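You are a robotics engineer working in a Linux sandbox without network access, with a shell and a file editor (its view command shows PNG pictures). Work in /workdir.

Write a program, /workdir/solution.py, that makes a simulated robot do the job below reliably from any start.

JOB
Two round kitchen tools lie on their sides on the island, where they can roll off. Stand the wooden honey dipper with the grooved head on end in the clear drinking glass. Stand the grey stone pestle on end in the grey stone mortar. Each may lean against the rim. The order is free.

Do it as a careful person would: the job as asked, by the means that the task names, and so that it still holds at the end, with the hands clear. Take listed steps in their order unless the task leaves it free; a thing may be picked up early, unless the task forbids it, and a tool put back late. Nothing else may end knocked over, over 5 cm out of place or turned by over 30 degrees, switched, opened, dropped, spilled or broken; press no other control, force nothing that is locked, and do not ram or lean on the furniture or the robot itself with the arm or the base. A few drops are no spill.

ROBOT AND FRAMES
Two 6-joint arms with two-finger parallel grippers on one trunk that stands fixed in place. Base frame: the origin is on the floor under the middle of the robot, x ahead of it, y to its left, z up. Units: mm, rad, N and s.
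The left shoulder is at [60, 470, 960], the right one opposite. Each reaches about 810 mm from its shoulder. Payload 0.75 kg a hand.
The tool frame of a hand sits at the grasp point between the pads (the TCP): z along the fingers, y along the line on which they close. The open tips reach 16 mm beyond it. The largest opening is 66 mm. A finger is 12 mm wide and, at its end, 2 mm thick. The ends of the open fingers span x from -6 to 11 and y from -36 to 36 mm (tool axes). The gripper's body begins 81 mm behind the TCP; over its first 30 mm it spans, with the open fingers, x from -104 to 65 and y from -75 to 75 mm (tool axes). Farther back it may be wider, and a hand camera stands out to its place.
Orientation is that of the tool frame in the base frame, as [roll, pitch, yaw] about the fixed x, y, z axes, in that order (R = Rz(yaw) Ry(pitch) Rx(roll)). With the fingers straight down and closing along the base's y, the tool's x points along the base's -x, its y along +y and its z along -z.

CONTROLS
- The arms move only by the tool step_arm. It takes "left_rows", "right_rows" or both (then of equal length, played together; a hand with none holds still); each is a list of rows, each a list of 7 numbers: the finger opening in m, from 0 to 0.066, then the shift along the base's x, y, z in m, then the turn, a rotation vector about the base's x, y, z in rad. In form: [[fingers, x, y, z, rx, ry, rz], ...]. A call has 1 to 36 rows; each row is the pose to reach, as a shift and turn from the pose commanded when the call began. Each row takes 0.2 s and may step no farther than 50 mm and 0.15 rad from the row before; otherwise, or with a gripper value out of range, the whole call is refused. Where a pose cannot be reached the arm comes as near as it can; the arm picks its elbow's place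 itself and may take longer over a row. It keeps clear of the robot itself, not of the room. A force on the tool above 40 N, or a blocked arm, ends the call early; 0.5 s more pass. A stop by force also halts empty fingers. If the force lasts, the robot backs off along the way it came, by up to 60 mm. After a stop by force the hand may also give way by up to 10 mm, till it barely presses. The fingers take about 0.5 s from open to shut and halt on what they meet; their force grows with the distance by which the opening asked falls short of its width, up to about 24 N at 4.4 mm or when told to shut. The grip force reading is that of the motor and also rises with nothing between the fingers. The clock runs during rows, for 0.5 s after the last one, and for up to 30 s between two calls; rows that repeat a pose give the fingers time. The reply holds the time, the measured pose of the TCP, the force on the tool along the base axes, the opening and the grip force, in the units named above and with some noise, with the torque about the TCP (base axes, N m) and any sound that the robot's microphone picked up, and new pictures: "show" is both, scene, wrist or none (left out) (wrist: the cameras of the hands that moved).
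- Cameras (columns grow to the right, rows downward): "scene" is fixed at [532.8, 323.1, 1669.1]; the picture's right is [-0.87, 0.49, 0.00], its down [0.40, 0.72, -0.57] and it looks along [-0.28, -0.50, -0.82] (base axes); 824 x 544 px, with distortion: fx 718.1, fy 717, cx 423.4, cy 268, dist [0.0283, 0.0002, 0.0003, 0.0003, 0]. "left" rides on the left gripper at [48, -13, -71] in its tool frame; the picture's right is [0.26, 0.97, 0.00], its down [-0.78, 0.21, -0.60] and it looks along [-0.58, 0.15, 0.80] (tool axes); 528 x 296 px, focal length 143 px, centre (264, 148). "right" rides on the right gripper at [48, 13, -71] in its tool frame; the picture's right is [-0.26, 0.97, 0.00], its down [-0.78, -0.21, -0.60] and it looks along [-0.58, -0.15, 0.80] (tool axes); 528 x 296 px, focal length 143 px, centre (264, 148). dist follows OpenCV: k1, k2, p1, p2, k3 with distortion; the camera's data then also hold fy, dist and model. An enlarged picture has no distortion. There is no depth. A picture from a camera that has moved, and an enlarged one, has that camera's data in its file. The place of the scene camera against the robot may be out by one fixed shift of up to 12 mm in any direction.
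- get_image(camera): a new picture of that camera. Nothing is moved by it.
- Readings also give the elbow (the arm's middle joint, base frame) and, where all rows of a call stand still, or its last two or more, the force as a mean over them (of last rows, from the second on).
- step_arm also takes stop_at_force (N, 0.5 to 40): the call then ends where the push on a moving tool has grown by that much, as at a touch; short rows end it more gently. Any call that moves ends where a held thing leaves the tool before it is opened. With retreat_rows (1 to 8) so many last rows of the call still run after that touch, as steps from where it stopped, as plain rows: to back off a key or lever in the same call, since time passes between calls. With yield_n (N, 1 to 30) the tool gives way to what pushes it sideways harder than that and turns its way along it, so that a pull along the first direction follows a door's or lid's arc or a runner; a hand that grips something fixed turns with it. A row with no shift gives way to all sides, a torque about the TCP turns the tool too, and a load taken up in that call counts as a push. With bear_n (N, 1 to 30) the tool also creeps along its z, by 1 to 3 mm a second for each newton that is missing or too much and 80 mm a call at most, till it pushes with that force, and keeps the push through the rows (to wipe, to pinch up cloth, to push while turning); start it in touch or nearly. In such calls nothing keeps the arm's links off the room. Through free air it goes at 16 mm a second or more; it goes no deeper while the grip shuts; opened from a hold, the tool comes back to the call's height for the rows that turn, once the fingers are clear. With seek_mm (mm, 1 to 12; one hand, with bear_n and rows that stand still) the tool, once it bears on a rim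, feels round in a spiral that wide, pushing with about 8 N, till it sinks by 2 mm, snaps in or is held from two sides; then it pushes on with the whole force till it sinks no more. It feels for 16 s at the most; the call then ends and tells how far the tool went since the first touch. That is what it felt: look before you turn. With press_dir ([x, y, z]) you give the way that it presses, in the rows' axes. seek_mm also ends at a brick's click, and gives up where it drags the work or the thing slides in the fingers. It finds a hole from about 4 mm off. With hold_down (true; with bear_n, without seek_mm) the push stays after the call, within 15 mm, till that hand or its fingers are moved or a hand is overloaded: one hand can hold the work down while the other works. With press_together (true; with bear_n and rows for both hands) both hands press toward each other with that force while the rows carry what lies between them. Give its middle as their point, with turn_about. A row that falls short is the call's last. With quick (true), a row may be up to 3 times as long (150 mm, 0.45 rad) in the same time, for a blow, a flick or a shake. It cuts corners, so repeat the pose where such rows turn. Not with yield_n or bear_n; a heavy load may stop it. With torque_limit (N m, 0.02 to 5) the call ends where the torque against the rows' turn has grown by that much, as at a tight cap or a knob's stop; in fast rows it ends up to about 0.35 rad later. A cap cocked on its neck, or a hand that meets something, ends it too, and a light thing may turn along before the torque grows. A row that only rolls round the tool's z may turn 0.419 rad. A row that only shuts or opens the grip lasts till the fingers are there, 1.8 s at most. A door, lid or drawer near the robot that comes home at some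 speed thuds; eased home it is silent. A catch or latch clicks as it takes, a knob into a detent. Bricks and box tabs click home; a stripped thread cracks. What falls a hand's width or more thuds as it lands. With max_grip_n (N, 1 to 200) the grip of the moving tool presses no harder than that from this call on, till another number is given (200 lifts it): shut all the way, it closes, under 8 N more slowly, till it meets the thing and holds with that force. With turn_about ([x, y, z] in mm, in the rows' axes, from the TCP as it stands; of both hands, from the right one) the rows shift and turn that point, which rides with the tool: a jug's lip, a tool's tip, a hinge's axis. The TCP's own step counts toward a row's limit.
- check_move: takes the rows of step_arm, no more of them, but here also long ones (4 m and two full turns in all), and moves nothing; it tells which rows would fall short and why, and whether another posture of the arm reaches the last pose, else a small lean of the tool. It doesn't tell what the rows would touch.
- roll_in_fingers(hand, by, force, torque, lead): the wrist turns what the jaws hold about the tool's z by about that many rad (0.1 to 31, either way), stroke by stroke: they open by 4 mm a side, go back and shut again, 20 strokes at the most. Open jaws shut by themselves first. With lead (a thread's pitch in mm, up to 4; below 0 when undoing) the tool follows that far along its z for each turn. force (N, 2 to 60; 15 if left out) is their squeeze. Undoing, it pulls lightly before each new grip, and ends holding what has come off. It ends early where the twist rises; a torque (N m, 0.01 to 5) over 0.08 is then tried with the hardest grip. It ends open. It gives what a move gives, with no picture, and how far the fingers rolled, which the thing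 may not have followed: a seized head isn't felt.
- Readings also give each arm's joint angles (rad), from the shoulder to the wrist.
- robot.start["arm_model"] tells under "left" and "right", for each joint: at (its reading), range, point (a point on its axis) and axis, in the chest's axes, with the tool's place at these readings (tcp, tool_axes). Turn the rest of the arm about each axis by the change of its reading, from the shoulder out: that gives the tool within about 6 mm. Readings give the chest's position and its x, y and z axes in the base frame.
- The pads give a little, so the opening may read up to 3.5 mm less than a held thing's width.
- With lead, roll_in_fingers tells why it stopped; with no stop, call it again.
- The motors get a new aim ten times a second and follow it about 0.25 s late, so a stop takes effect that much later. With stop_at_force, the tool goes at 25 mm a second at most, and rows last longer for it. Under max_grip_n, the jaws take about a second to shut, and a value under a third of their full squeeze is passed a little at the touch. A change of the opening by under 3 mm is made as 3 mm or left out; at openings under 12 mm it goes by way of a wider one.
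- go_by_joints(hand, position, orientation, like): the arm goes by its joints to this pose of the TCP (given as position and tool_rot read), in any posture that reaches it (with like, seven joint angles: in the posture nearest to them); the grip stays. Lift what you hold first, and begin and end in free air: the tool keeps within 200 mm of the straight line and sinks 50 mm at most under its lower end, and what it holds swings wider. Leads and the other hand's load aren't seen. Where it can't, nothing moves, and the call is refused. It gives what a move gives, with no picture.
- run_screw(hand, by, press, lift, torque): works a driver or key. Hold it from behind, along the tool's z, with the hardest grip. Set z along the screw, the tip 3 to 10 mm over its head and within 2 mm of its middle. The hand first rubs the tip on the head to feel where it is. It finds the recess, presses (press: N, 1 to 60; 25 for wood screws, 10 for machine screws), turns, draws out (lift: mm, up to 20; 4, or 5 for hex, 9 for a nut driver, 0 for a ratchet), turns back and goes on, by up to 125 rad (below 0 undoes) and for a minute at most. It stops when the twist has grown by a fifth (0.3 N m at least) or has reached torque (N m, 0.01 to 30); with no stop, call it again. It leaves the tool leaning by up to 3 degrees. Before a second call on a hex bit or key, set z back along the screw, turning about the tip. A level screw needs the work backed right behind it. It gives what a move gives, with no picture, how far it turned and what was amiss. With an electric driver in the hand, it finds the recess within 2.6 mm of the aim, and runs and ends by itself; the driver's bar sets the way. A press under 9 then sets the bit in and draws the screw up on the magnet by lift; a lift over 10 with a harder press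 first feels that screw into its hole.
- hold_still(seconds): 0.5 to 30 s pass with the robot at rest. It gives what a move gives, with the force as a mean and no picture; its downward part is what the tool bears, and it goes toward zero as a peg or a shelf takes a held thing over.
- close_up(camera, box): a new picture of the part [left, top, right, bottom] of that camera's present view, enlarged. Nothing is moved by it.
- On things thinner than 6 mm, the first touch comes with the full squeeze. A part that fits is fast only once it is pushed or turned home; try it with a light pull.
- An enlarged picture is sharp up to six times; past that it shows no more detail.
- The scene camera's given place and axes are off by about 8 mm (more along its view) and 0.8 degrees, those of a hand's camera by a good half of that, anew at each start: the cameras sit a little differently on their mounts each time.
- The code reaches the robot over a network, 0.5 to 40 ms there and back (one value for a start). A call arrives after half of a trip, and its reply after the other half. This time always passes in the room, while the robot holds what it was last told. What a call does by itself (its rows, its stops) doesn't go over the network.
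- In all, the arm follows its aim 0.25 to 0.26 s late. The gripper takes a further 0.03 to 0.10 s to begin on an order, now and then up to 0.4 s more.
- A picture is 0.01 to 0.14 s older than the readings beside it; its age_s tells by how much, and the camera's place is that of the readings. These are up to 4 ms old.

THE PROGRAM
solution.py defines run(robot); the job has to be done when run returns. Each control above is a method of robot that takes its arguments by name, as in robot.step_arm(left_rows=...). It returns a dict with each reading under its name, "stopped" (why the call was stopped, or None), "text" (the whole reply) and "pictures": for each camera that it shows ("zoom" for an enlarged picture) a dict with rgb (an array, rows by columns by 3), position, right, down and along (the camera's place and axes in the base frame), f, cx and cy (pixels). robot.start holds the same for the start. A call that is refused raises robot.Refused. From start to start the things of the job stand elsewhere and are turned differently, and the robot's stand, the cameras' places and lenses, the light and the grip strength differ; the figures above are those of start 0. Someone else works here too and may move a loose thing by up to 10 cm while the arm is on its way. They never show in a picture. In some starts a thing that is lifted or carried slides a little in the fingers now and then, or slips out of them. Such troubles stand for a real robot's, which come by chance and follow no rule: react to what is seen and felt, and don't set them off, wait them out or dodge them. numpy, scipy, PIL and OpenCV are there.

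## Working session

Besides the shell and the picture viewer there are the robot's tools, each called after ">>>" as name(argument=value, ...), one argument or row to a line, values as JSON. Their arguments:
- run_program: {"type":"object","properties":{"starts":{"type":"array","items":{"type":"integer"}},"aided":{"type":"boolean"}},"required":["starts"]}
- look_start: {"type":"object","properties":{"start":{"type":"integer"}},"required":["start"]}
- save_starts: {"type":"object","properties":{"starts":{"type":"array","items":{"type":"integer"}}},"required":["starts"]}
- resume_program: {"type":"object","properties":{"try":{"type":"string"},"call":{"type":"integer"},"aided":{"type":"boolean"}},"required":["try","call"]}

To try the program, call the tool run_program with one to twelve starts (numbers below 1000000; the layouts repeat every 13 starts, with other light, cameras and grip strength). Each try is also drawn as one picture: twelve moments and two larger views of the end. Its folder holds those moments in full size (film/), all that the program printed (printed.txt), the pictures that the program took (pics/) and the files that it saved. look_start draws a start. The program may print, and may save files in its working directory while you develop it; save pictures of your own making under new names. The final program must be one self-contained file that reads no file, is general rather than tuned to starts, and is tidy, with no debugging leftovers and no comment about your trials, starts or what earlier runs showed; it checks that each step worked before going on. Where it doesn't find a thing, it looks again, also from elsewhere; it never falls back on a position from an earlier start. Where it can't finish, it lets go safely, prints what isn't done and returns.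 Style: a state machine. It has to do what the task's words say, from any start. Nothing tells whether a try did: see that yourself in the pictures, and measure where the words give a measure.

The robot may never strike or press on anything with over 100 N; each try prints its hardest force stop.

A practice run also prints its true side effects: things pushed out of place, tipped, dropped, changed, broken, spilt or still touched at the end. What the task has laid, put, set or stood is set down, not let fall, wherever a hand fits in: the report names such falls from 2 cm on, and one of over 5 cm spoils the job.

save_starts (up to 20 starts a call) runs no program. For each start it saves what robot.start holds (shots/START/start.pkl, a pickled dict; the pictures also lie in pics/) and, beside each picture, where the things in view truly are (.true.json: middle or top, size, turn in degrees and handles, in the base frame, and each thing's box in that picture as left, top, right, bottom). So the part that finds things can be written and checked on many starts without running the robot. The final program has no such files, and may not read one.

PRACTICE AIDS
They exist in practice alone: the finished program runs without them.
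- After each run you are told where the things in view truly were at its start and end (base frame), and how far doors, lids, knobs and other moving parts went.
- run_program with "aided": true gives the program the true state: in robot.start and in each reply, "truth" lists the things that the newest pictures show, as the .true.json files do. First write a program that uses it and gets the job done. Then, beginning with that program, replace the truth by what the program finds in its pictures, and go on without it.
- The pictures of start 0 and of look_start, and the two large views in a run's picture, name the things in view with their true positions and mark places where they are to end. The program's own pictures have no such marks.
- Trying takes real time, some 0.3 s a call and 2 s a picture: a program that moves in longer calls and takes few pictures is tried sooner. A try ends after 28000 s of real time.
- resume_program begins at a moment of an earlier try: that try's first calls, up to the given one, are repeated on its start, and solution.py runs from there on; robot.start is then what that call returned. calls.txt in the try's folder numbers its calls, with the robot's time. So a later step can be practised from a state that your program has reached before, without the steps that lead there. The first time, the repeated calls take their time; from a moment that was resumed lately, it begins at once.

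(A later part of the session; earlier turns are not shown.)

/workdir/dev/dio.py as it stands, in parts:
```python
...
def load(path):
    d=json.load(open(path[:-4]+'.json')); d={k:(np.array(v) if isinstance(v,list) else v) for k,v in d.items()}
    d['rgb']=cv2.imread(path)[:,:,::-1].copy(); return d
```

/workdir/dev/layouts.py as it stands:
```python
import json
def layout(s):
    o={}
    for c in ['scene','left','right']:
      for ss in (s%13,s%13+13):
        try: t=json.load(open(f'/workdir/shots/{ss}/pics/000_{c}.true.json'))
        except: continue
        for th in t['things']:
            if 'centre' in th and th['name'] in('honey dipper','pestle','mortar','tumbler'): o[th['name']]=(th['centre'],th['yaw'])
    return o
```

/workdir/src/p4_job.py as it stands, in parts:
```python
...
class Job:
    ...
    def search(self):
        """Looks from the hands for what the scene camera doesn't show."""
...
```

```bash
cd /workdir; python - <<'E'
import glob,pickle,numpy as np
for run in sorted(glob.glob('runs/01[0-4]*')):
    L=pickle.load(open(run+'/log.pkl','rb')); last={}
    for k,(n,kw,r) in enumerate(L):
        for t in r.get('truth') or []:
            if 'centre' not in t: continue
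            c=np.array(t['centre']); nm=t['name']
            if nm in last:
                c0,t0,k0=last[nm]
                if np.linalg.norm(c-c0)>12 and abs(c[2]-c0[2])<3 and c[2]<950: print(run[5:],nm,k0,k,c0[:2].round(),(c-c0)[:2].round(),'%.0f'%np.linalg.norm(c-c0),{a:(t0[a],t[a]) for a in t if 'turn' in a or 'yaw' in a})
            last[nm]=c,t,k
E
python - <<'E'
import sys; sys.path.insert(0,'/workdir/dev')
import os; os.chdir('/workdir')
from layouts import layout
import numpy as np
for s in range(13):
    o=layout(s); print(s,*[(k[:3],np.round(v[0][:2]).astype(int).tolist(),int(v[1])) for k,v in o.items() if k in('tumbler','mortar','pestle','honey dipper')])
E
```

```text
010_start11 parsley sprig 41 41 [ 612. -478.] [50. 43.] 66 {'yaw': (94.0, 86.0)}
010_start11 parsley sprig 41 42 [ 662. -435.] [-50. -43.] 66 {'yaw': (86.0, 94.0)}
010_start11 parsley sprig 42 42 [ 612. -478.] [50. 43.] 66 {'yaw': (94.0, 86.0)}
010_start11 parsley sprig 42 43 [ 662. -435.] [-50. -43.] 66 {'yaw': (86.0, 94.0)}
010_start11 parsley sprig 43 43 [ 612. -478.] [50. 43.] 66 {'yaw': (94.0, 86.0)}
010_start11 parsley sprig 43 44 [ 662. -435.] [-50. -43.] 66 {'yaw': (86.0, 94.0)}
010_start11 parsley sprig 44 44 [ 612. -478.] [50. 43.] 66 {'yaw': (94.0, 86.0)}
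010_start11 parsley sprig 44 45 [ 662. -435.] [-50. -43.] 66 {'yaw': (86.0, 94.0)}
010_start11 parsley sprig 45 45 [ 612. -478.] [50. 43.] 66 {'yaw': (94.0, 86.0)}
010_start11 parsley sprig 45 46 [ 662. -435.] [-50. -43.] 66 {'yaw': (86.0, 94.0)}
010_start11 parsley sprig 46 46 [ 612. -478.] [50. 43.] 66 {'yaw': (94.0, 86.0)}
010_start11 parsley sprig 46 47 [ 662. -435.] [-50. -43.] 66 {'yaw': (86.0, 94.0)}
010_start11 parsley sprig 47 47 [ 612. -478.] [50. 43.] 66 {'yaw': (94.0, 86.0)}
010_start11 parsley sprig 47 48 [ 662. -435.] [-50. -43.] 66 {'yaw': (86.0, 94.0)}
010_start11 parsley sprig 48 48 [ 612. -478.] [50. 43.] 66 {'yaw': (94.0, 86.0)}
010_start11 parsley sprig 48 49 [ 662. -435.] [-50. -43.] 66 {'yaw': (86.0, 94.0)}
010_start11 parsley sprig 49 49 [ 612. -478.] [50. 43.] 66 {'yaw': (94.0, 86.0)}
010_start11 parsley sprig 49 50 [ 662. -435.] [-50. -43.] 66 {'yaw': (86.0, 94.0)}
010_start11 parsley sprig 50 50 [ 612. -478.] [50. 43.] 66 {'yaw': (94.0, 86.0)}
010_start11 parsley sprig 50 51 [ 662. -435.] [-50. -43.] 66 {'yaw': (86.0, 94.0)}
010_start11 parsley sprig 51 51 [ 612. -478.] [50. 43.] 66 {'yaw': (94.0, 86.0)}
010_start11 parsley sprig 51 52 [ 662. -435.] [-50. -43.] 66 {'yaw': (86.0, 94.0)}
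010_start11 parsley sprig 52 52 [ 612. -478.] [50. 43.] 66 {'yaw': (94.0, 86.0)}
010_start11 parsley sprig 52 53 [ 662. -435.] [-50. -43.] 66 {'yaw': (86.0, 94.0)}
010_start11 parsley sprig 53 53 [ 612. -478.] [50. 43.] 66 {'yaw': (94.0, 86.0)}
010_start11 parsley sprig 53 54 [ 662. -435.] [-50. -43.] 66 {'yaw': (86.0, 94.0)}
010_start11 parsley sprig 54 54 [ 612. -478.] [50. 43.] 66 {'yaw': (94.0, 86.0)}
010_start11 parsley sprig 54 55 [ 662. -435.] [-50. -43.] 66 {'yaw': (86.0, 94.0)}
010_start11 parsley sprig 55 55 [ 612. -478.] [50. 43.] 66 {'yaw': (94.0, 86.0)}
010_start11 parsley sprig 55 56 [ 662. -435.] [-50. -43.] 66 {'yaw': (86.0, 94.0)}
010_start11 parsley sprig 56 56 [ 612. -478.] [50. 43.] 66 {'yaw': (94.0, 86.0)}
010_start11 parsley sprig 56 57 [ 662. -435.] [-50. -43.] 66 {'yaw': (86.0, 94.0)}
010_start11 parsley sprig 57 57 [ 612. -478.] [50. 43.] 66 {'yaw': (94.0, 86.0)}
010_start11 parsley sprig 57 58 [ 662. -435.] [-50. -43.] 66 {'yaw': (86.0, 94.0)}
010_start11 parsley sprig 58 58 [ 612. -478.] [50. 43.] 66 {'yaw': (94.0, 86.0)}
010_start11 parsley sprig 58 59 [ 662. -435.] [-50. -43.] 66 {'yaw': (86.0, 94.0)}
010_start2 parsley sprig 0 0 [ 562. -428.] [50. 43.] 66 {'yaw': (94.0, 86.0)}
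010_start2 parsley sprig 0 1 [ 612. -385.] [-50. -43.] 66 {'yaw': (86.0, 94.0)}
010_start2 parsley sprig 1 1 [ 562. -428.] [50. 43.] 66 {'yaw': (94.0, 86.0)}
010_start2 parsley sprig 1 2 [ 612. -385.] [-50. -43.] 66 {'yaw': (86.0, 94.0)}
010_start2 parsley sprig 2 2 [ 562. -428.] [50. 43.] 66 {'yaw': (94.0, 86.0)}
010_start2 parsley sprig 2 3 [ 612. -385.] [-50. -43.] 66 {'yaw': (86.0, 94.0)}
010_start2 parsley sprig 3 3 [ 562. -428.] [50. 43.] 66 {'yaw': (94.0, 86.0)}
010_start2 parsley sprig 3 4 [ 612. -385.] [-50. -43.] 66 {'yaw': (86.0, 94.0)}
010_start2 parsley sprig 4 4 [ 562. -428.] [50. 43.] 66 {'yaw': (94.0, 86.0)}
010_start2 parsley sprig 4 5 [ 612. -385.] [-50. -43.] 66 {'yaw': (86.0, 94.0)}
010_start2 parsley sprig 5 5 [ 562. -428.] [50. 43.] 66 {'yaw': (94.0, 86.0)}
010_start2 parsley sprig 5 6 [ 612. -385.] [-50. -43.] 66 {'yaw': (86.0, 94.0)}
010_start2 parsley sprig 6 6 [ 562. -428.] [50. 43.] 66 {'yaw': (94.0, 86.0)}
010_start2 parsley sprig 6 7 [ 612. -385.] [-50. -43.] 66 {'yaw': (86.0, 94.0)}
010_start2 parsley sprig 7 7 [ 562. -428.] [50. 43.] 66 {'yaw': (94.0, 86.0)}
011_start13 pestle 6 7 [ 391. -225.] [51. 46.] 69 {'yaw': (57.0, 55.0)}
011_start13 parsley sprig 7 7 [ 612. -478.] [50. 43.] 66 {'yaw': (94.0, 86.0)}
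011_start13 parsley sprig 7 8 [ 662. -435.] [-50. -43.] 66 {'yaw': (86.0, 94.0)}
011_start13 parsley sprig 16 17 [ 612. -478.] [50. 43.] 66 {'yaw': (94.0, 86.0)}
011_start13 parsley sprig 18 29 [ 662. -435.] [-50. -43.] 66 {'yaw': (86.0, 94.0)}
011_start13 parsley sprig 29 29 [ 612. -478.] [50. 43.] 66 {'yaw': (94.0, 86.0)}
011_start13 parsley sprig 29 30 [ 662. -435.] [-50. -43.] 66 {'yaw': (86.0, 94.0)}
011_start13 parsley sprig 30 30 [ 612. -478.] [50. 43.] 66 {'yaw': (94.0, 86.0)}
011_start13 parsley sprig 31 31 [ 662. -435.] [-50. -43.] 66 {'yaw': (86.0, 94.0)}
011_start13 parsley sprig 31 32 [ 612. -478.] [50. 43.] 66 {'yaw': (94.0, 86.0)}
011_start13 parsley sprig 32 32 [ 662. -435.] [-50. -43.] 66 {'yaw': (86.0, 94.0)}
011_start13 parsley sprig 32 33 [ 612. -478.] [50. 43.] 66 {'yaw': (94.0, 86.0)}
011_start13 parsley sprig 33 33 [ 662. -435.] [-50. -43.] 66 {'yaw': (86.0, 94.0)}
011_start13 parsley sprig 33 35 [ 612. -478.] [50. 43.] 66 {'yaw': (94.0, 86.0)}
011_start13 parsley sprig 35 35 [ 662. -435.] [-50. -43.] 66 {'yaw': (86.0, 94.0)}
011_start13 parsley sprig 35 36 [ 612. -478.] [50. 43.] 66 {'yaw': (94.0, 86.0)}
011_start13 parsley sprig 36 36 [ 662. -435.] [-50. -43.] 66 {'yaw': (86.0, 94.0)}
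011_start13 parsley sprig 36 37 [ 612. -478.] [50. 43.] 66 {'yaw': (94.0, 86.0)}
011_start13 parsley sprig 37 37 [ 662. -435.] [-50. -43.] 66 {'yaw': (86.0, 94.0)}
011_start13 parsley sprig 37 38 [ 612. -478.] [50. 43.] 66 {'yaw': (94.0, 86.0)}
011_start13 parsley sprig 38 38 [ 662. -435.] [-50. -43.] 66 {'yaw': (86.0, 94.0)}
011_start13 parsley sprig 39 39 [ 612. -478.] [50. 43.] 66 {'yaw': (94.0, 86.0)}
011_start13 parsley sprig 39 40 [ 662. -435.] [-50. -43.] 66 {'yaw': (86.0, 94.0)}
011_start13 parsley sprig 40 40 [ 612. -478.] [50. 43.] 66 {'yaw': (94.0, 86.0)}
011_start13 parsley sprig 40 41 [ 662. -435.] [-50. -43.] 66 {'yaw': (86.0, 94.0)}
011_start13 parsley sprig 41 41 [ 612. -478.] [50. 43.] 66 {'yaw': (94.0, 86.0)}
011_start13 parsley sprig 41 42 [ 662. -435.] [-50. -43.] 66 {'yaw': (86.0, 94.0)}
011_start13 parsley sprig 42 42 [ 612. -478.] [50. 43.] 66 {'yaw': (94.0, 86.0)}
011_start13 parsley sprig 42 43 [ 662. -435.] [-50. -43.] 66 {'yaw': (86.0, 94.0)}
011_start13 parsley sprig 43 43 [ 612. -478.] [50. 43.] 66 {'yaw': (94.0, 86.0)}
011_start13 parsley sprig 43 44 [ 662. -435.] [-50. -43.] 66 {'yaw': (86.0, 94.0)}
011_start13 parsley sprig 44 44 [ 612. -478.] [50. 43.] 66 {'yaw': (94.0, 86.0)}
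011_start13 parsley sprig 44 45 [ 662. -435.] [-50. -43.] 66 {'yaw': (86.0, 94.0)}
011_start13 parsley sprig 45 45 [ 612. -478.] [50. 43.] 66 {'yaw': (94.0, 86.0)}
011_start13 parsley sprig 45 46 [ 662. -435.] [-50. -43.] 66 {'yaw': (86.0, 94.0)}
011_start13 parsley sprig 46 46 [ 612. -478.] [50. 43.] 66 {'yaw': (94.0, 86.0)}
011_start13 parsley sprig 46 47 [ 662. -435.] [-50. -43.] 66 {'yaw': (86.0, 94.0)}
011_start14 parsley sprig 20 31 [ 612. -385.] [-50. -43.] 66 {'yaw': (86.0, 94.0)}
011_start14 parsley sprig 31 31 [ 562. -428.] [50. 43.] 66 {'yaw': (94.0, 86.0)}
011_start14 honey dipper 80 81 [312.  85.] [-15.  -8.] 17 {'yaw': (-65.0, -74.0)}
011_start16 parsley sprig 0 0 [ 562. -478.] [50. 43.] 66 {'yaw': (94.0, 86.0)}
011_start16 parsley sprig 0 1 [ 612. -435.] [-50. -43.] 66 {'yaw': (86.0, 94.0)}
011_start16 parsley sprig 1 1 [ 562. -478.] [50. 43.] 66 {'yaw': (94.0, 86.0)}
011_start16 parsley sprig 1 2 [ 612. -435.] [-50. -43.] 66 {'yaw': (86.0, 94.0)}
011_start16 parsley sprig 2 2 [ 562. -478.] [50. 43.] 66 {'yaw': (94.0, 86.0)}
011_start16 parsley sprig 2 3 [ 612. -435.] [-50. -43.] 66 {'yaw': (86.0, 94.0)}
011_start16 parsley sprig 3 3 [ 562. -478.] [50. 43.] 66 {'yaw': (94.0, 86.0)}
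011_start16 parsley sprig 3 4 [ 612. -435.] [-50. -43.] 66 {'yaw': (86.0, 94.0)}
011_start16 parsley sprig 4 4 [ 562. -478.] [50. 43.] 66 {'yaw': (94.0, 86.0)}
011_start16 parsley sprig 4 5 [ 612. -435.] [-50. -43.] 66 {'yaw': (86.0, 94.0)}
011_start16 parsley sprig 5 5 [ 562. -478.] [50. 43.] 66 {'yaw': (94.0, 86.0)}
011_start16 parsley sprig 5 6 [ 612. -435.] [-50. -43.] 66 {'yaw': (86.0, 94.0)}
011_start16 parsley sprig 6 6 [ 562. -478.] [50. 43.] 66 {'yaw': (94.0, 86.0)}
011_start16 parsley sprig 6 7 [ 612. -435.] [-50. -43.] 66 {'yaw': (86.0, 94.0)}
011_start16 parsley sprig 7 7 [ 562. -478.] [50. 43.] 66 {'yaw': (94.0, 86.0)}
011_start16 parsley sprig 7 8 [ 612. -435.] [-50. -43.] 66 {'yaw': (86.0, 94.0)}
011_start16 parsley sprig 8 8 [ 562. -478.] [50. 43.] 66 {'yaw': (94.0, 86.0)}
011_start16 parsley sprig 8 56 [ 612. -435.] [-50. -43.] 66 {'yaw': (86.0, 94.0)}
011_start16 parsley sprig 56 56 [ 562. -478.] [50. 43.] 66 {'yaw': (94.0, 86.0)}
011_start16 parsley sprig 56 57 [ 612. -435.] [-50. -43.] 66 {'yaw': (86.0, 94.0)}
011_start16 parsley sprig 57 57 [ 562. -478.] [50. 43.] 66 {'yaw': (94.0, 86.0)}
011_start16 parsley sprig 57 58 [ 612. -435.] [-50. -43.] 66 {'yaw': (86.0, 94.0)}
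011_start16 parsley sprig 58 58 [ 562. -478.] [50. 43.] 66 {'yaw': (94.0, 86.0)}
011_start16 parsley sprig 58 59 [ 612. -435.] [-50. -43.] 66 {'yaw': (86.0, 94.0)}
011_start16 parsley sprig 59 59 [ 562. -478.] [50. 43.] 66 {'yaw': (94.0, 86.0)}
011_start16 parsley sprig 59 60 [ 612. -435.] [-50. -43.] 66 {'yaw': (86.0, 94.0)}
011_start16 parsley sprig 60 60 [ 562. -478.] [50. 43.] 66 {'yaw': (94.0, 86.0)}
011_start16 parsley sprig 60 61 [ 612. -435.] [-50. -43.] 66 {'yaw': (86.0, 94.0)}
011_start16 parsley sprig 61 61 [ 562. -478.] [50. 43.] 66 {'yaw': (94.0, 86.0)}
011_start17 parsley sprig 0 0 [ 562. -528.] [50. 43.] 66 {'yaw': (94.0, 86.0)}
011_start17 parsley sprig 0 1 [ 612. -485.] [-50. -43.] 66 {'yaw': (86.0, 94.0)}
011_start17 parsley sprig 1 1 [ 562. -528.] [50. 43.] 66 {'yaw': (94.0, 86.0)}
011_start17 parsley sprig 1 2 [ 612. -485.] [-50. -43.] 66 {'yaw': (86.0, 94.0)}
011_start17 parsley sprig 2 2 [ 562. -528.] [50. 43.] 66 {'yaw': (94.0, 86.0)}
011_start17 parsley sprig 2 3 [ 612. -485.] [-50. -43.] 66 {'yaw': (86.0, 94.0)}
011_start17 parsley sprig 3 3 [ 562. -528.] [50. 43.] 66 {'yaw': (94.0, 86.0)}
011_start17 parsley sprig 3 4 [ 612. -485.] [-50. -43.] 66 {'yaw': (86.0, 94.0)}
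011_start17 parsley sprig 4 4 [ 562. -528.] [50. 43.] 66 {'yaw': (94.0, 86.0)}
011_start17 parsley sprig 4 5 [ 612. -485.] [-50. -43.] 66 {'yaw': (86.0, 94.0)}
011_start17 parsley sprig 5 5 [ 562. -528.] [50. 43.] 66 {'yaw': (94.0, 86.0)}
011_start17 parsley sprig 5 6 [ 612. -485.] [-50. -43.] 66 {'yaw': (86.0, 94.0)}
011_start17 parsley sprig 6 6 [ 562. -528.] [50. 43.] 66 {'yaw': (94.0, 86.0)}
011_start17 parsley sprig 6 7 [ 612. -485.] [-50. -43.] 66 {'yaw': (86.0, 94.0)}
011_start17 parsley sprig 7 7 [ 562. -528.] [50. 43.] 66 {'yaw': (94.0, 86.0)}
011_start17 parsley sprig 7 8 [ 612. -485.] [-50. -43.] 66 {'yaw': (86.0, 94.0)}
011_start17 parsley sprig 8 8 [ 562. -528.] [50. 43.] 66 {'yaw': (94.0, 86.0)}
011_start17 parsley sprig 8 9 [ 612. -485.] [-50. -43.] 66 {'yaw': (86.0, 94.0)}
011_start17 parsley sprig 9 9 [ 562. -528.] [50. 43.] 66 {'yaw': (94.0, 86.0)}
011_start17 parsley sprig 9 10 [ 612. -485.] [-50. -43.] 66 {'yaw': (86.0, 94.0)}
011_start17 parsley sprig 10 10 [ 562. -528.] [50. 43.] 66 {'yaw': (94.0, 86.0)}
011_start17 parsley sprig 10 11 [ 612. -485.] [-50. -43.] 66 {'yaw': (86.0, 94.0)}
011_start17 parsley sprig 11 11 [ 562. -528.] [50. 43.] 66 {'yaw': (94.0, 86.0)}
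011_start17 parsley sprig 11 12 [ 612. -485.] [-50. -43.] 66 {'yaw': (86.0, 94.0)}
011_start17 parsley sprig 12 12 [ 562. -528.] [50. 43.] 66 {'yaw': (94.0, 86.0)}
011_start17 parsley sprig 12 13 [ 612. -485.] [-50. -43.] 66 {'yaw': (86.0, 94.0)}
011_start17 parsley sprig 13 13 [ 562. -528.] [50. 43.] 66 {'yaw': (94.0, 86.0)}
011_start17 parsley sprig 13 14 [ 612. -485.] [-50. -43.] 66 {'yaw': (86.0, 94.0)}
011_start17 parsley sprig 14 14 [ 562. -528.] [50. 43.] 66 {'yaw': (94.0, 86.0)}
011_start17 parsley sprig 14 15 [ 612. -485.] [-50. -43.] 66 {'yaw': (86.0, 94.0)}
011_start17 parsley sprig 15 15 [ 562. -528.] [50. 43.] 66 {'yaw': (94.0, 86.0)}
011_start17 parsley sprig 15 16 [ 612. -485.] [-50. -43.] 66 {'yaw': (86.0, 94.0)}
011_start17 parsley sprig 16 16 [ 562. -528.] [50. 43.] 66 {'yaw': (94.0, 86.0)}
011_start17 parsley sprig 16 17 [ 612. -485.] [-50. -43.] 66 {'yaw': (86.0, 94.0)}
011_start17 parsley sprig 38 38 [ 562. -528.] [50. 43.] 66 {'yaw': (94.0, 86.0)}
011_start17 parsley sprig 38 39 [ 612. -485.] [-50. -43.] 66 {'yaw': (86.0, 94.0)}
011_start17 parsley sprig 39 39 [ 562. -528.] [50. 43.] 66 {'yaw': (94.0, 86.0)}
011_start17 parsley sprig 39 40 [ 612. -485.] [-50. -43.] 66 {'yaw': (86.0, 94.0)}
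011_start17 parsley sprig 40 40 [ 562. -528.] [50. 43.] 66 {'yaw': (94.0, 86.0)}
011_start17 parsley sprig 40 41 [ 612. -485.] [-50. -43.] 66 {'yaw': (86.0, 94.0)}
011_start17 parsley sprig 41 41 [ 562. -528.] [50. 43.] 66 {'yaw': (94.0, 86.0)}
011_start17 parsley sprig 41 42 [ 612. -485.] [-50. -43.] 66 {'yaw': (86.0, 94.0)}
011_start17 parsley sprig 42 42 [ 562. -528.] [50. 43.] 66 {'yaw': (94.0, 86.0)}
011_start17 parsley sprig 42 43 [ 612. -485.] [-50. -43.] 66 {'yaw': (86.0, 94.0)}
011_start17 parsley sprig 43 43 [ 562. -528.] [50. 43.] 66 {'yaw': (94.0, 86.0)}
011_start17 parsley sprig 43 44 [ 612. -485.] [-50. -43.] 66 {'yaw': (86.0, 94.0)}
011_start17 parsley sprig 44 44 [ 562. -528.] [50. 43.] 66 {'yaw': (94.0, 86.0)}
011_start17 parsley sprig 44 45 [ 612. -485.] [-50. -43.] 66 {'yaw': (86.0, 94.0)}
011_start17 parsley sprig 45 45 [ 562. -528.] [50. 43.] 66 {'yaw': (94.0, 86.0)}
011_start17 parsley sprig 45 46 [ 612. -485.] [-50. -43.] 66 {'yaw': (86.0, 94.0)}
011_start17 parsley sprig 46 46 [ 562. -528.] [50. 43.] 66 {'yaw': (94.0, 86.0)}
011_start17 parsley sprig 46 47 [ 612. -485.] [-50. -43.] 66 {'yaw': (86.0, 94.0)}
011_start17 parsley sprig 47 47 [ 562. -528.] [50. 43.] 66 {'yaw': (94.0, 86.0)}
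011_start17 parsley sprig 47 48 [ 612. -485.] [-50. -43.] 66 {'yaw': (86.0, 94.0)}
011_start17 parsley sprig 48 48 [ 562. -528.] [50. 43.] 66 {'yaw': (94.0, 86.0)}
011_start17 parsley sprig 48 49 [ 612. -485.] [-50. -43.] 66 {'yaw': (86.0, 94.0)}
011_start17 parsley sprig 49 49 [ 562. -528.] [50. 43.] 66 {'yaw': (94.0, 86.0)}
011_start17 parsley sprig 49 50 [ 612. -485.] [-50. -43.] 66 {'yaw': (86.0, 94.0)}
011_start17 parsley sprig 50 50 [ 562. -528.] [50. 43.] 66 {'yaw': (94.0, 86.0)}
011_start17 parsley sprig 50 51 [ 612. -485.] [-50. -43.] 66 {'yaw': (86.0, 94.0)}
011_start17 parsley sprig 51 51 [ 562. -528.] [50. 43.] 66 {'yaw': (94.0, 86.0)}
011_start17 parsley sprig 51 52 [ 612. -485.] [-50. -43.] 66 {'yaw': (86.0, 94.0)}
011_start17 parsley sprig 52 52 [ 562. -528.] [50. 43.] 66 {'yaw': (94.0, 86.0)}
011_start17 parsley sprig 52 53 [ 612. -485.] [-50. -43.] 66 {'yaw': (86.0, 94.0)}
011_start17 parsley sprig 53 53 [ 562. -528.] [50. 43.] 66 {'yaw': (94.0, 86.0)}
< truncated lines 186-924 >
...sley sprig 18 19 [ 662. -435.] [-50. -43.] 66 {'yaw': (86.0, 94.0)}
013_start26 parsley sprig 19 19 [ 612. -478.] [50. 43.] 66 {'yaw': (94.0, 86.0)}
013_start26 parsley sprig 19 20 [ 662. -435.] [-50. -43.] 66 {'yaw': (86.0, 94.0)}
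013_start26 parsley sprig 20 20 [ 612. -478.] [50. 43.] 66 {'yaw': (94.0, 86.0)}
013_start26 pestle 31 32 [ 436. -192.] [ -9. -12.] 15 {'yaw': (56.0, 57.0)}
013_start26 parsley sprig 42 43 [ 662. -435.] [-50. -43.] 66 {'yaw': (86.0, 94.0)}
013_start26 parsley sprig 43 43 [ 612. -478.] [50. 43.] 66 {'yaw': (94.0, 86.0)}
013_start26 parsley sprig 43 44 [ 662. -435.] [-50. -43.] 66 {'yaw': (86.0, 94.0)}
013_start26 parsley sprig 44 44 [ 612. -478.] [50. 43.] 66 {'yaw': (94.0, 86.0)}
013_start26 parsley sprig 59 60 [ 662. -435.] [-50. -43.] 66 {'yaw': (86.0, 94.0)}
013_start26 parsley sprig 60 60 [ 612. -478.] [50. 43.] 66 {'yaw': (94.0, 86.0)}
013_start26 parsley sprig 60 61 [ 662. -435.] [-50. -43.] 66 {'yaw': (86.0, 94.0)}
013_start26 parsley sprig 61 61 [ 612. -478.] [50. 43.] 66 {'yaw': (94.0, 86.0)}
013_start26 parsley sprig 62 62 [ 662. -435.] [-50. -43.] 66 {'yaw': (86.0, 94.0)}
013_start26 parsley sprig 62 63 [ 612. -478.] [50. 43.] 66 {'yaw': (94.0, 86.0)}
013_start26 parsley sprig 63 63 [ 662. -435.] [-50. -43.] 66 {'yaw': (86.0, 94.0)}
013_start26 parsley sprig 63 64 [ 612. -478.] [50. 43.] 66 {'yaw': (94.0, 86.0)}
013_start26 parsley sprig 64 64 [ 662. -435.] [-50. -43.] 66 {'yaw': (86.0, 94.0)}
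013_start26 parsley sprig 64 65 [ 612. -478.] [50. 43.] 66 {'yaw': (94.0, 86.0)}
013_start26 parsley sprig 65 65 [ 662. -435.] [-50. -43.] 66 {'yaw': (86.0, 94.0)}
013_start26 parsley sprig 65 66 [ 612. -478.] [50. 43.] 66 {'yaw': (94.0, 86.0)}
013_start26 parsley sprig 66 66 [ 662. -435.] [-50. -43.] 66 {'yaw': (86.0, 94.0)}
013_start26 parsley sprig 66 67 [ 612. -478.] [50. 43.] 66 {'yaw': (94.0, 86.0)}
013_start26 parsley sprig 67 67 [ 662. -435.] [-50. -43.] 66 {'yaw': (86.0, 94.0)}
013_start26 parsley sprig 67 68 [ 612. -478.] [50. 43.] 66 {'yaw': (94.0, 86.0)}
013_start26 parsley sprig 68 68 [ 662. -435.] [-50. -43.] 66 {'yaw': (86.0, 94.0)}
013_start26 parsley sprig 68 69 [ 612. -478.] [50. 43.] 66 {'yaw': (94.0, 86.0)}
013_start26 parsley sprig 69 69 [ 662. -435.] [-50. -43.] 66 {'yaw': (86.0, 94.0)}
013_start26 parsley sprig 69 70 [ 612. -478.] [50. 43.] 66 {'yaw': (94.0, 86.0)}
013_start26 parsley sprig 70 70 [ 662. -435.] [-50. -43.] 66 {'yaw': (86.0, 94.0)}
013_start26 parsley sprig 71 71 [ 612. -478.] [50. 43.] 66 {'yaw': (94.0, 86.0)}
013_start26 parsley sprig 71 72 [ 662. -435.] [-50. -43.] 66 {'yaw': (86.0, 94.0)}
013_start26 parsley sprig 72 72 [ 612. -478.] [50. 43.] 66 {'yaw': (94.0, 86.0)}
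013_start26 parsley sprig 72 73 [ 662. -435.] [-50. -43.] 66 {'yaw': (86.0, 94.0)}
013_start26 parsley sprig 73 73 [ 612. -478.] [50. 43.] 66 {'yaw': (94.0, 86.0)}
013_start26 parsley sprig 73 74 [ 662. -435.] [-50. -43.] 66 {'yaw': (86.0, 94.0)}
013_start26 parsley sprig 74 74 [ 612. -478.] [50. 43.] 66 {'yaw': (94.0, 86.0)}
013_start26 parsley sprig 74 75 [ 662. -435.] [-50. -43.] 66 {'yaw': (86.0, 94.0)}
013_start26 parsley sprig 75 75 [ 612. -478.] [50. 43.] 66 {'yaw': (94.0, 86.0)}
013_start26 parsley sprig 75 76 [ 662. -435.] [-50. -43.] 66 {'yaw': (86.0, 94.0)}
013_start26 parsley sprig 76 76 [ 612. -478.] [50. 43.] 66 {'yaw': (94.0, 86.0)}
013_start26 parsley sprig 76 77 [ 662. -435.] [-50. -43.] 66 {'yaw': (86.0, 94.0)}
013_start26 parsley sprig 77 77 [ 612. -478.] [50. 43.] 66 {'yaw': (94.0, 86.0)}
013_start26 parsley sprig 77 78 [ 662. -435.] [-50. -43.] 66 {'yaw': (86.0, 94.0)}
013_start26 parsley sprig 78 78 [ 612. -478.] [50. 43.] 66 {'yaw': (94.0, 86.0)}
013_start26 parsley sprig 78 79 [ 662. -435.] [-50. -43.] 66 {'yaw': (86.0, 94.0)}
013_start28 parsley sprig 0 0 [ 562. -428.] [50. 43.] 66 {'yaw': (94.0, 86.0)}
013_start28 parsley sprig 0 1 [ 612. -385.] [-50. -43.] 66 {'yaw': (86.0, 94.0)}
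013_start28 parsley sprig 1 1 [ 562. -428.] [50. 43.] 66 {'yaw': (94.0, 86.0)}
013_start28 parsley sprig 1 2 [ 612. -385.] [-50. -43.] 66 {'yaw': (86.0, 94.0)}
013_start28 parsley sprig 2 2 [ 562. -428.] [50. 43.] 66 {'yaw': (94.0, 86.0)}
013_start28 parsley sprig 2 3 [ 612. -385.] [-50. -43.] 66 {'yaw': (86.0, 94.0)}
013_start28 parsley sprig 3 3 [ 562. -428.] [50. 43.] 66 {'yaw': (94.0, 86.0)}
013_start28 parsley sprig 3 4 [ 612. -385.] [-50. -43.] 66 {'yaw': (86.0, 94.0)}
013_start28 parsley sprig 4 4 [ 562. -428.] [50. 43.] 66 {'yaw': (94.0, 86.0)}
013_start28 parsley sprig 4 5 [ 612. -385.] [-50. -43.] 66 {'yaw': (86.0, 94.0)}
013_start28 parsley sprig 5 5 [ 562. -428.] [50. 43.] 66 {'yaw': (94.0, 86.0)}
013_start28 parsley sprig 5 6 [ 612. -385.] [-50. -43.] 66 {'yaw': (86.0, 94.0)}
013_start28 parsley sprig 6 6 [ 562. -428.] [50. 43.] 66 {'yaw': (94.0, 86.0)}
013_start28 parsley sprig 6 7 [ 612. -385.] [-50. -43.] 66 {'yaw': (86.0, 94.0)}
013_start28 parsley sprig 7 7 [ 562. -428.] [50. 43.] 66 {'yaw': (94.0, 86.0)}
013_start28 pestle 8 9 [ 357. -243.] [ 47. -20.] 51 {'yaw': (-59.0, -48.0)}
013_start29 parsley sprig 0 0 [ 562. -478.] [50. 43.] 66 {'yaw': (94.0, 86.0)}
013_start29 parsley sprig 0 1 [ 612. -435.] [-50. -43.] 66 {'yaw': (86.0, 94.0)}
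013_start29 parsley sprig 1 1 [ 562. -478.] [50. 43.] 66 {'yaw': (94.0, 86.0)}
013_start29 parsley sprig 1 2 [ 612. -435.] [-50. -43.] 66 {'yaw': (86.0, 94.0)}
013_start29 parsley sprig 2 2 [ 562. -478.] [50. 43.] 66 {'yaw': (94.0, 86.0)}
013_start29 parsley sprig 2 3 [ 612. -435.] [-50. -43.] 66 {'yaw': (86.0, 94.0)}
013_start29 parsley sprig 3 3 [ 562. -478.] [50. 43.] 66 {'yaw': (94.0, 86.0)}
013_start29 parsley sprig 3 4 [ 612. -435.] [-50. -43.] 66 {'yaw': (86.0, 94.0)}
013_start29 parsley sprig 4 4 [ 562. -478.] [50. 43.] 66 {'yaw': (94.0, 86.0)}
013_start29 parsley sprig 4 5 [ 612. -435.] [-50. -43.] 66 {'yaw': (86.0, 94.0)}
013_start29 parsley sprig 5 5 [ 562. -478.] [50. 43.] 66 {'yaw': (94.0, 86.0)}
013_start29 parsley sprig 5 6 [ 612. -435.] [-50. -43.] 66 {'yaw': (86.0, 94.0)}
013_start29 parsley sprig 6 6 [ 562. -478.] [50. 43.] 66 {'yaw': (94.0, 86.0)}
013_start29 parsley sprig 6 7 [ 612. -435.] [-50. -43.] 66 {'yaw': (86.0, 94.0)}
013_start29 parsley sprig 7 7 [ 562. -478.] [50. 43.] 66 {'yaw': (94.0, 86.0)}
013_start29 parsley sprig 7 8 [ 612. -435.] [-50. -43.] 66 {'yaw': (86.0, 94.0)}
013_start29 parsley sprig 8 8 [ 562. -478.] [50. 43.] 66 {'yaw': (94.0, 86.0)}
013_start29 parsley sprig 8 9 [ 612. -435.] [-50. -43.] 66 {'yaw': (86.0, 94.0)}
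013_start29 parsley sprig 48 48 [ 562. -478.] [50. 43.] 66 {'yaw': (94.0, 86.0)}
013_start29 parsley sprig 48 49 [ 612. -435.] [-50. -43.] 66 {'yaw': (86.0, 94.0)}
013_start29 parsley sprig 49 49 [ 562. -478.] [50. 43.] 66 {'yaw': (94.0, 86.0)}
013_start29 parsley sprig 49 50 [ 612. -435.] [-50. -43.] 66 {'yaw': (86.0, 94.0)}
013_start29 parsley sprig 50 50 [ 562. -478.] [50. 43.] 66 {'yaw': (94.0, 86.0)}
013_start29 parsley sprig 50 51 [ 612. -435.] [-50. -43.] 66 {'yaw': (86.0, 94.0)}
013_start29 parsley sprig 51 51 [ 562. -478.] [50. 43.] 66 {'yaw': (94.0, 86.0)}
013_start29 parsley sprig 51 52 [ 612. -435.] [-50. -43.] 66 {'yaw': (86.0, 94.0)}
013_start29 parsley sprig 52 52 [ 562. -478.] [50. 43.] 66 {'yaw': (94.0, 86.0)}
013_start29 parsley sprig 52 53 [ 612. -435.] [-50. -43.] 66 {'yaw': (86.0, 94.0)}
013_start29 parsley sprig 53 53 [ 562. -478.] [50. 43.] 66 {'yaw': (94.0, 86.0)}
013_start29 parsley sprig 53 54 [ 612. -435.] [-50. -43.] 66 {'yaw': (86.0, 94.0)}
013_start29 parsley sprig 54 54 [ 562. -478.] [50. 43.] 66 {'yaw': (94.0, 86.0)}
013_start29 parsley sprig 54 55 [ 612. -435.] [-50. -43.] 66 {'yaw': (86.0, 94.0)}
013_start29 parsley sprig 55 55 [ 562. -478.] [50. 43.] 66 {'yaw': (94.0, 86.0)}
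013_start29 parsley sprig 55 56 [ 612. -435.] [-50. -43.] 66 {'yaw': (86.0, 94.0)}
013_start29 parsley sprig 56 56 [ 562. -478.] [50. 43.] 66 {'yaw': (94.0, 86.0)}
013_start29 parsley sprig 56 76 [ 612. -435.] [-50. -43.] 66 {'yaw': (86.0, 94.0)}
014_start22 parsley sprig 7 7 [ 612. -478.] [50. 43.] 66 {'yaw': (94.0, 86.0)}
014_start22 parsley sprig 7 8 [ 662. -435.] [-50. -43.] 66 {'yaw': (86.0, 94.0)}
014_start22 parsley sprig 8 8 [ 612. -478.] [50. 43.] 66 {'yaw': (94.0, 86.0)}
014_start22 honey dipper 54 55 [406. -46.] [41. 59.] 72 {'yaw': (-124.0, -124.0)}
014_start22 tumbler 85 86 [540. 165.] [-39.  55.] 67 {'yaw': (173.0, 127.0)}
014_start40 parsley sprig 1 1 [ 562. -428.] [50. 43.] 66 {'yaw': (94.0, 86.0)}
014_start40 parsley sprig 1 2 [ 612. -385.] [-50. -43.] 66 {'yaw': (86.0, 94.0)}
014_start40 parsley sprig 2 2 [ 562. -428.] [50. 43.] 66 {'yaw': (94.0, 86.0)}
014_start40 parsley sprig 2 3 [ 612. -385.] [-50. -43.] 66 {'yaw': (86.0, 94.0)}
014_start40 parsley sprig 3 3 [ 562. -428.] [50. 43.] 66 {'yaw': (94.0, 86.0)}
014_start40 parsley sprig 3 4 [ 612. -385.] [-50. -43.] 66 {'yaw': (86.0, 94.0)}
014_start40 parsley sprig 4 4 [ 562. -428.] [50. 43.] 66 {'yaw': (94.0, 86.0)}
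014_start40 parsley sprig 4 5 [ 612. -385.] [-50. -43.] 66 {'yaw': (86.0, 94.0)}
014_start40 parsley sprig 5 5 [ 562. -428.] [50. 43.] 66 {'yaw': (94.0, 86.0)}
014_start40 parsley sprig 5 6 [ 612. -385.] [-50. -43.] 66 {'yaw': (86.0, 94.0)}
014_start40 parsley sprig 6 6 [ 562. -428.] [50. 43.] 66 {'yaw': (94.0, 86.0)}
014_start40 parsley sprig 6 7 [ 612. -385.] [-50. -43.] 66 {'yaw': (86.0, 94.0)}
014_start40 parsley sprig 7 7 [ 562. -428.] [50. 43.] 66 {'yaw': (94.0, 86.0)}
014_start40 parsley sprig 7 8 [ 612. -385.] [-50. -43.] 66 {'yaw': (86.0, 94.0)}
014_start40 parsley sprig 8 8 [ 562. -428.] [50. 43.] 66 {'yaw': (94.0, 86.0)}
014_start40 parsley sprig 8 9 [ 612. -385.] [-50. -43.] 66 {'yaw': (86.0, 94.0)}
014_start40 parsley sprig 9 9 [ 562. -428.] [50. 43.] 66 {'yaw': (94.0, 86.0)}
014_start40 parsley sprig 9 10 [ 612. -385.] [-50. -43.] 66 {'yaw': (86.0, 94.0)}
014_start40 parsley sprig 10 10 [ 562. -428.] [50. 43.] 66 {'yaw': (94.0, 86.0)}
014_start40 parsley sprig 10 11 [ 612. -385.] [-50. -43.] 66 {'yaw': (86.0, 94.0)}
014_start40 parsley sprig 11 11 [ 562. -428.] [50. 43.] 66 {'yaw': (94.0, 86.0)}
014_start40 parsley sprig 11 12 [ 612. -385.] [-50. -43.] 66 {'yaw': (86.0, 94.0)}
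014_start40 parsley sprig 12 12 [ 562. -428.] [50. 43.] 66 {'yaw': (94.0, 86.0)}
014_start40 parsley sprig 12 13 [ 612. -385.] [-50. -43.] 66 {'yaw': (86.0, 94.0)}
014_start40 parsley sprig 13 13 [ 562. -428.] [50. 43.] 66 {'yaw': (94.0, 86.0)}
014_start40 parsley sprig 13 14 [ 612. -385.] [-50. -43.] 66 {'yaw': (86.0, 94.0)}
014_start40 parsley sprig 14 14 [ 562. -428.] [50. 43.] 66 {'yaw': (94.0, 86.0)}
014_start40 parsley sprig 14 15 [ 612. -385.] [-50. -43.] 66 {'yaw': (86.0, 94.0)}
014_start40 parsley sprig 15 15 [ 562. -428.] [50. 43.] 66 {'yaw': (94.0, 86.0)}
014_start40 parsley sprig 15 16 [ 612. -385.] [-50. -43.] 66 {'yaw': (86.0, 94.0)}
014_start40 parsley sprig 16 16 [ 562. -428.] [50. 43.] 66 {'yaw': (94.0, 86.0)}
014_start40 parsley sprig 16 17 [ 612. -385.] [-50. -43.] 66 {'yaw': (86.0, 94.0)}
014_start40 parsley sprig 17 17 [ 562. -428.] [50. 43.] 66 {'yaw': (94.0, 86.0)}
014_start40 parsley sprig 17 18 [ 612. -385.] [-50. -43.] 66 {'yaw': (86.0, 94.0)}
014_start40 parsley sprig 18 18 [ 562. -428.] [50. 43.] 66 {'yaw': (94.0, 86.0)}
014_start40 parsley sprig 18 19 [ 612. -385.] [-50. -43.] 66 {'yaw': (86.0, 94.0)}
014_start40 parsley sprig 19 19 [ 562. -428.] [50. 43.] 66 {'yaw': (94.0, 86.0)}
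014_start40 parsley sprig 19 20 [ 612. -385.] [-50. -43.] 66 {'yaw': (86.0, 94.0)}
014_start40 parsley sprig 20 20 [ 562. -428.] [50. 43.] 66 {'yaw': (94.0, 86.0)}
014_start40 parsley sprig 20 21 [ 612. -385.] [-50. -43.] 66 {'yaw': (86.0, 94.0)}
014_start40 parsley sprig 21 21 [ 562. -428.] [50. 43.] 66 {'yaw': (94.0, 86.0)}
014_start40 parsley sprig 21 22 [ 612. -385.] [-50. -43.] 66 {'yaw': (86.0, 94.0)}
014_start40 parsley sprig 22 22 [ 562. -428.] [50. 43.] 66 {'yaw': (94.0, 86.0)}
014_start40 parsley sprig 22 23 [ 612. -385.] [-50. -43.] 66 {'yaw': (86.0, 94.0)}
014_start40 parsley sprig 23 23 [ 562. -428.] [50. 43.] 66 {'yaw': (94.0, 86.0)}
014_start40 parsley sprig 23 24 [ 612. -385.] [-50. -43.] 66 {'yaw': (86.0, 94.0)}
014_start40 parsley sprig 24 24 [ 562. -428.] [50. 43.] 66 {'yaw': (94.0, 86.0)}
014_start40 parsley sprig 24 25 [ 612. -385.] [-50. -43.] 66 {'yaw': (86.0, 94.0)}
014_start40 parsley sprig 25 25 [ 562. -428.] [50. 43.] 66 {'yaw': (94.0, 86.0)}
014_start40 parsley sprig 25 26 [ 612. -385.] [-50. -43.] 66 {'yaw': (86.0, 94.0)}
014_start40 parsley sprig 26 26 [ 562. -428.] [50. 43.] 66 {'yaw': (94.0, 86.0)}
014_start40 parsley sprig 26 48 [ 612. -385.] [-50. -43.] 66 {'yaw': (86.0, 94.0)}
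014_start40 parsley sprig 48 48 [ 562. -428.] [50. 43.] 66 {'yaw': (94.0, 86.0)}
014_start40 parsley sprig 48 49 [ 612. -385.] [-50. -43.] 66 {'yaw': (86.0, 94.0)}
014_start40 parsley sprig 49 49 [ 562. -428.] [50. 43.] 66 {'yaw': (94.0, 86.0)}
014_start40 parsley sprig 49 50 [ 612. -385.] [-50. -43.] 66 {'yaw': (86.0, 94.0)}
014_start40 parsley sprig 50 50 [ 562. -428.] [50. 43.] 66 {'yaw': (94.0, 86.0)}
014_start40 parsley sprig 50 51 [ 612. -385.] [-50. -43.] 66 {'yaw': (86.0, 94.0)}
014_start40 parsley sprig 51 51 [ 562. -428.] [50. 43.] 66 {'yaw': (94.0, 86.0)}
014_start40 parsley sprig 51 52 [ 612. -385.] [-50. -43.] 66 {'yaw': (86.0, 94.0)}
014_start40 parsley sprig 52 52 [ 562. -428.] [50. 43.] 66 {'yaw': (94.0, 86.0)}
014_start40 parsley sprig 52 53 [ 612. -385.] [-50. -43.] 66 {'yaw': (86.0, 94.0)}
014_start40 parsley sprig 53 53 [ 562. -428.] [50. 43.] 66 {'yaw': (94.0, 86.0)}
014_start40 parsley sprig 53 54 [ 612. -385.] [-50. -43.] 66 {'yaw': (86.0, 94.0)}
014_start40 honey dipper 71 72 [311.  84.] [-12.  -5.] 13 {'yaw': (-64.0, -73.0)}
0 ('hon', [346, 33], 94) ('pes', [391, -225], 57) ('tum', [529, 34], -7) ('mor', [535, -214], -172)
1 ('hon', [312, 85], -65) ('pes', [316, -134], 82) ('tum', [465, 162], -35) ('mor', [514, -23], -30)
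2 ('hon', [351, 64], -82) ('pes', [357, -243], -59) ('tum', [448, 91], 138) ('mor', [510, -115], 103)
3 ('hon', [390, -23], 75) ('pes', [332, -272], -32) ('tum', [508, 120], 24) ('mor', [521, -172], 58)
4 ('hon', [352, -10], -57) ('pes', [334, -329], -113) ('mor', [515, -195], -67) ('tum', [514, 79], -12)
5 ('hon', [385, -18], -40) ('pes', [379, -175], 64) ('tum', [414, 127], -53) ('mor', [526, -177], 5)
6 ('hon', [322, 40], -114) ('pes', [320, -180], 69) ('tum', [460, 131], 162) ('mor', [500, -223], 72)
7 ('hon', [334, 138], 30) ('pes', [364, -210], 54) ('tum', [528, 190], -35) ('mor', [511, -9], -95)
8 ('hon', [357, 44], 113) ('pes', [347, -105], 19) ('tum', [456, 203], -49) ('mor', [460, -262], 160)
9 ('hon', [406, -46], -124) ('pes', [409, -324], -15) ('mor', [556, -72], -152) ('tum', [542, 172], 173)
10 ('hon', [346, 98], -172) ('pes', [344, -273], 113) ('mor', [498, -226], 152) ('tum', [465, -30], -82)
11 ('hon', [368, -36], -57) ('pes', [504, -203], -173) ('mor', [547, -323], 101) ('tum', [509, -59], 88)
12 ('hon', [400, 25], -20) ('pes', [327, -296], 58) ('mor', [529, -254], -25) ('tum', [484, 202], 40)
```

```bash
cd /workdir; python - <<'E' | head -30
import glob,pickle,numpy as np
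for run in sorted(glob.glob('runs/01[0-4]*')):
    L=pickle.load(open(run+'/log.pkl','rb')); last={}
    for k,(n,kw,r) in enumerate(L):
        for t in r.get('truth') or []:
            if 'centre' not in t or t['name'] not in('tumbler','mortar','pestle','honey dipper'): continue
            c=np.array(t['centre']); nm=t['name']
            if nm in last:
                c0,t0,k0=last[nm]
                if np.linalg.norm(c-c0)>25 and abs(c[2]-c0[2])<3 and c[2]<950: print(run[5:],nm[:4],k0,k,c0[:2].round(),(c-c0)[:2].round(),'%.0f'%np.linalg.norm(c-c0),t0['yaw'],t['yaw'])
            last[nm]=c,t,k
E
```

```text
011_start13 pest 6 7 [ 391. -225.] [51. 46.] 69 57.0 55.0
011_start18 pest 8 9 [ 379. -175.] [-51. -41.] 65 64.0 71.0
012_start20 hone 52 53 [334. 138.] [64. 58.] 86 30.0 32.0
013_start24 pest 18 19 [ 504. -203.] [ 46. -20.] 50 -173.0 -172.0
013_start24 pest 20 21 [ 553. -224.] [ 32. -20.] 38 -172.0 -171.0
013_start26 pest 8 9 [ 391. -225.] [47. 34.] 58 57.0 56.0
013_start28 pest 8 9 [ 357. -243.] [ 47. -20.] 51 -59.0 -48.0
014_start22 hone 54 55 [406. -46.] [41. 59.] 72 -124.0 -124.0
014_start22 tumb 85 86 [540. 165.] [-39.  55.] 67 173.0 127.0
```

```bash
cd /workdir && python - <<'E' | head -12
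import glob,re,collections,numpy as np
d=collections.defaultdict(list)
for run in sorted(glob.glob('runs/01[0-4]*')):
    st=''
    for l in open(run+'/trace.txt'):
        w=l.split()
        if l.startswith('STATE'): st=w[1]
        elif 'fit_pot' in l:
            e=re.search(r'err (.*)',l)[1]
            d[st,w[3]].append((float(re.search(r'sup (\S+)',l)[1]),int(np.hypot(*eval(e))) if e.strip() else -1))
for k,v in d.items():
    v.sort(); print(k,len(v),v[:9], 'median',v[len(v)//2][0],'maxerr',max(e for _,e in v))
E
sed -n 1,200p runs/013_start24/trace.txt | awk '/^ +1[4-9] |^ +2[0-4] /{f=1} f{print; n++} n>16{exit}' | cut -c1-170
```

```text
('survey', 'mortar') 132 [(0.57, 16), (0.66, 5), (0.66, 6), (0.71, 3), (0.74, 3), (0.75, 2), (0.75, 3), (0.75, 6), (0.75, 8)] median 0.85 maxerr 29
('survey', 'glass') 133 [(0.36, 62), (0.93, 1), (0.93, 1), (0.93, 3), (0.93, 5), (0.93, 5), (0.93, 6), (0.93, 7), (0.94, 2)] median 0.95 maxerr 62
('line_up', 'mortar') 41 [(0.61, 5), (0.62, 7), (0.67, 8), (0.69, 8), (0.7, 4), (0.7, 5), (0.71, 4), (0.71, 7), (0.71, 8)] median 0.78 maxerr 15
('lower', 'mortar') 27 [(0.67, 3), (0.68, 5), (0.68, 8), (0.69, 2), (0.72, 4), (0.75, 1), (0.78, 1), (0.78, 5), (0.78, 10)] median 0.84 maxerr 15
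('line_up', 'glass') 30 [(0.86, 2), (0.87, 5), (0.89, 2), (0.89, 3), (0.89, 4), (0.89, 4), (0.89, 23), (0.9, 2), (0.9, 7)] median 0.91 maxerr 24
('lower', 'glass') 28 [(0.8, 1), (0.81, 23), (0.85, 4), (0.88, 3), (0.88, 6), (0.9, 2), (0.91, 2), (0.91, 2), (0.92, 6)] median 0.93 maxerr 23
    14 get_image {'camera': 'scene'}
    15 close_up {'camera': 'scene', 'box': [272, 338, 430, 496]}
  fit 7 fit_pot mortar [535.0, -341.0, 990.0] sup 0.89 err [-12.0, -18.0]
    16 close_up {'camera': 'scene', 'box': [428, 258, 572, 402]}
  fit 8 fit_pot glass [499.0, -79.0, 992.0] sup 0.95 err [-10.0, -20.0]
    17 close_up {'camera': 'scene', 'box': [344, 324, 486, 467]}
  fit 9 fit_lying pestle [492.0, -223.0, 917.0] yaw -173 lean 93  sup 0.95 err [-12.0, -20.0, -2.0]
  fit 10 fit_lying pestle [494.0, -222.0, 917.0] yaw 11 lean 93  sup 0.62 err [-10.0, -19.0, -2.0]
    18 close_up {'camera': 'scene', 'box': [400, 236, 527, 363]}
  fit 11 fit_lying honey dipper [357.0, -57.0, 908.0] yaw -57 lean 94  sup 0.95 err [-11.0, -21.0, -4.0]
  fit 12 fit_lying honey dipper [354.0, -53.0, 908.0] yaw 120 lean 94  sup 0.49 err [-14.0, -17.0, -4.0]
STATE choose pestle  bias [10.0, 22.0, 0.0]
STATE approach pestle Grip(hand='right', side=-1, s=100.0, tilt=-0.15, gap=46.0, roll=np.float64(-0.15), skew=np.float64(0.0), draw=np.float64(35.0)) bias [10.0, 22.0, 0.
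    19 t 51.8 r 36 rows [46.0, 200.0, 190.0, -114.0] -> [471.2, -262.5, 1061.4] F [-14.7, -9.1, -7.2] op 46.0  
    20 t 54.7 r 12 rows [46.0, 17.0, 48.0, -55.0] -> [487.7, -215.1, 1005.6] F [-14.7, -12.2, -4.5] op 46.0  
    21 get_image {'camera': 'right'}
  fit 13 fit_lying pestle [539.0, -214.0, 917.0] yaw -173 lean 93  sup 0.93 err [-14.0, 10.0, -2.0]
```

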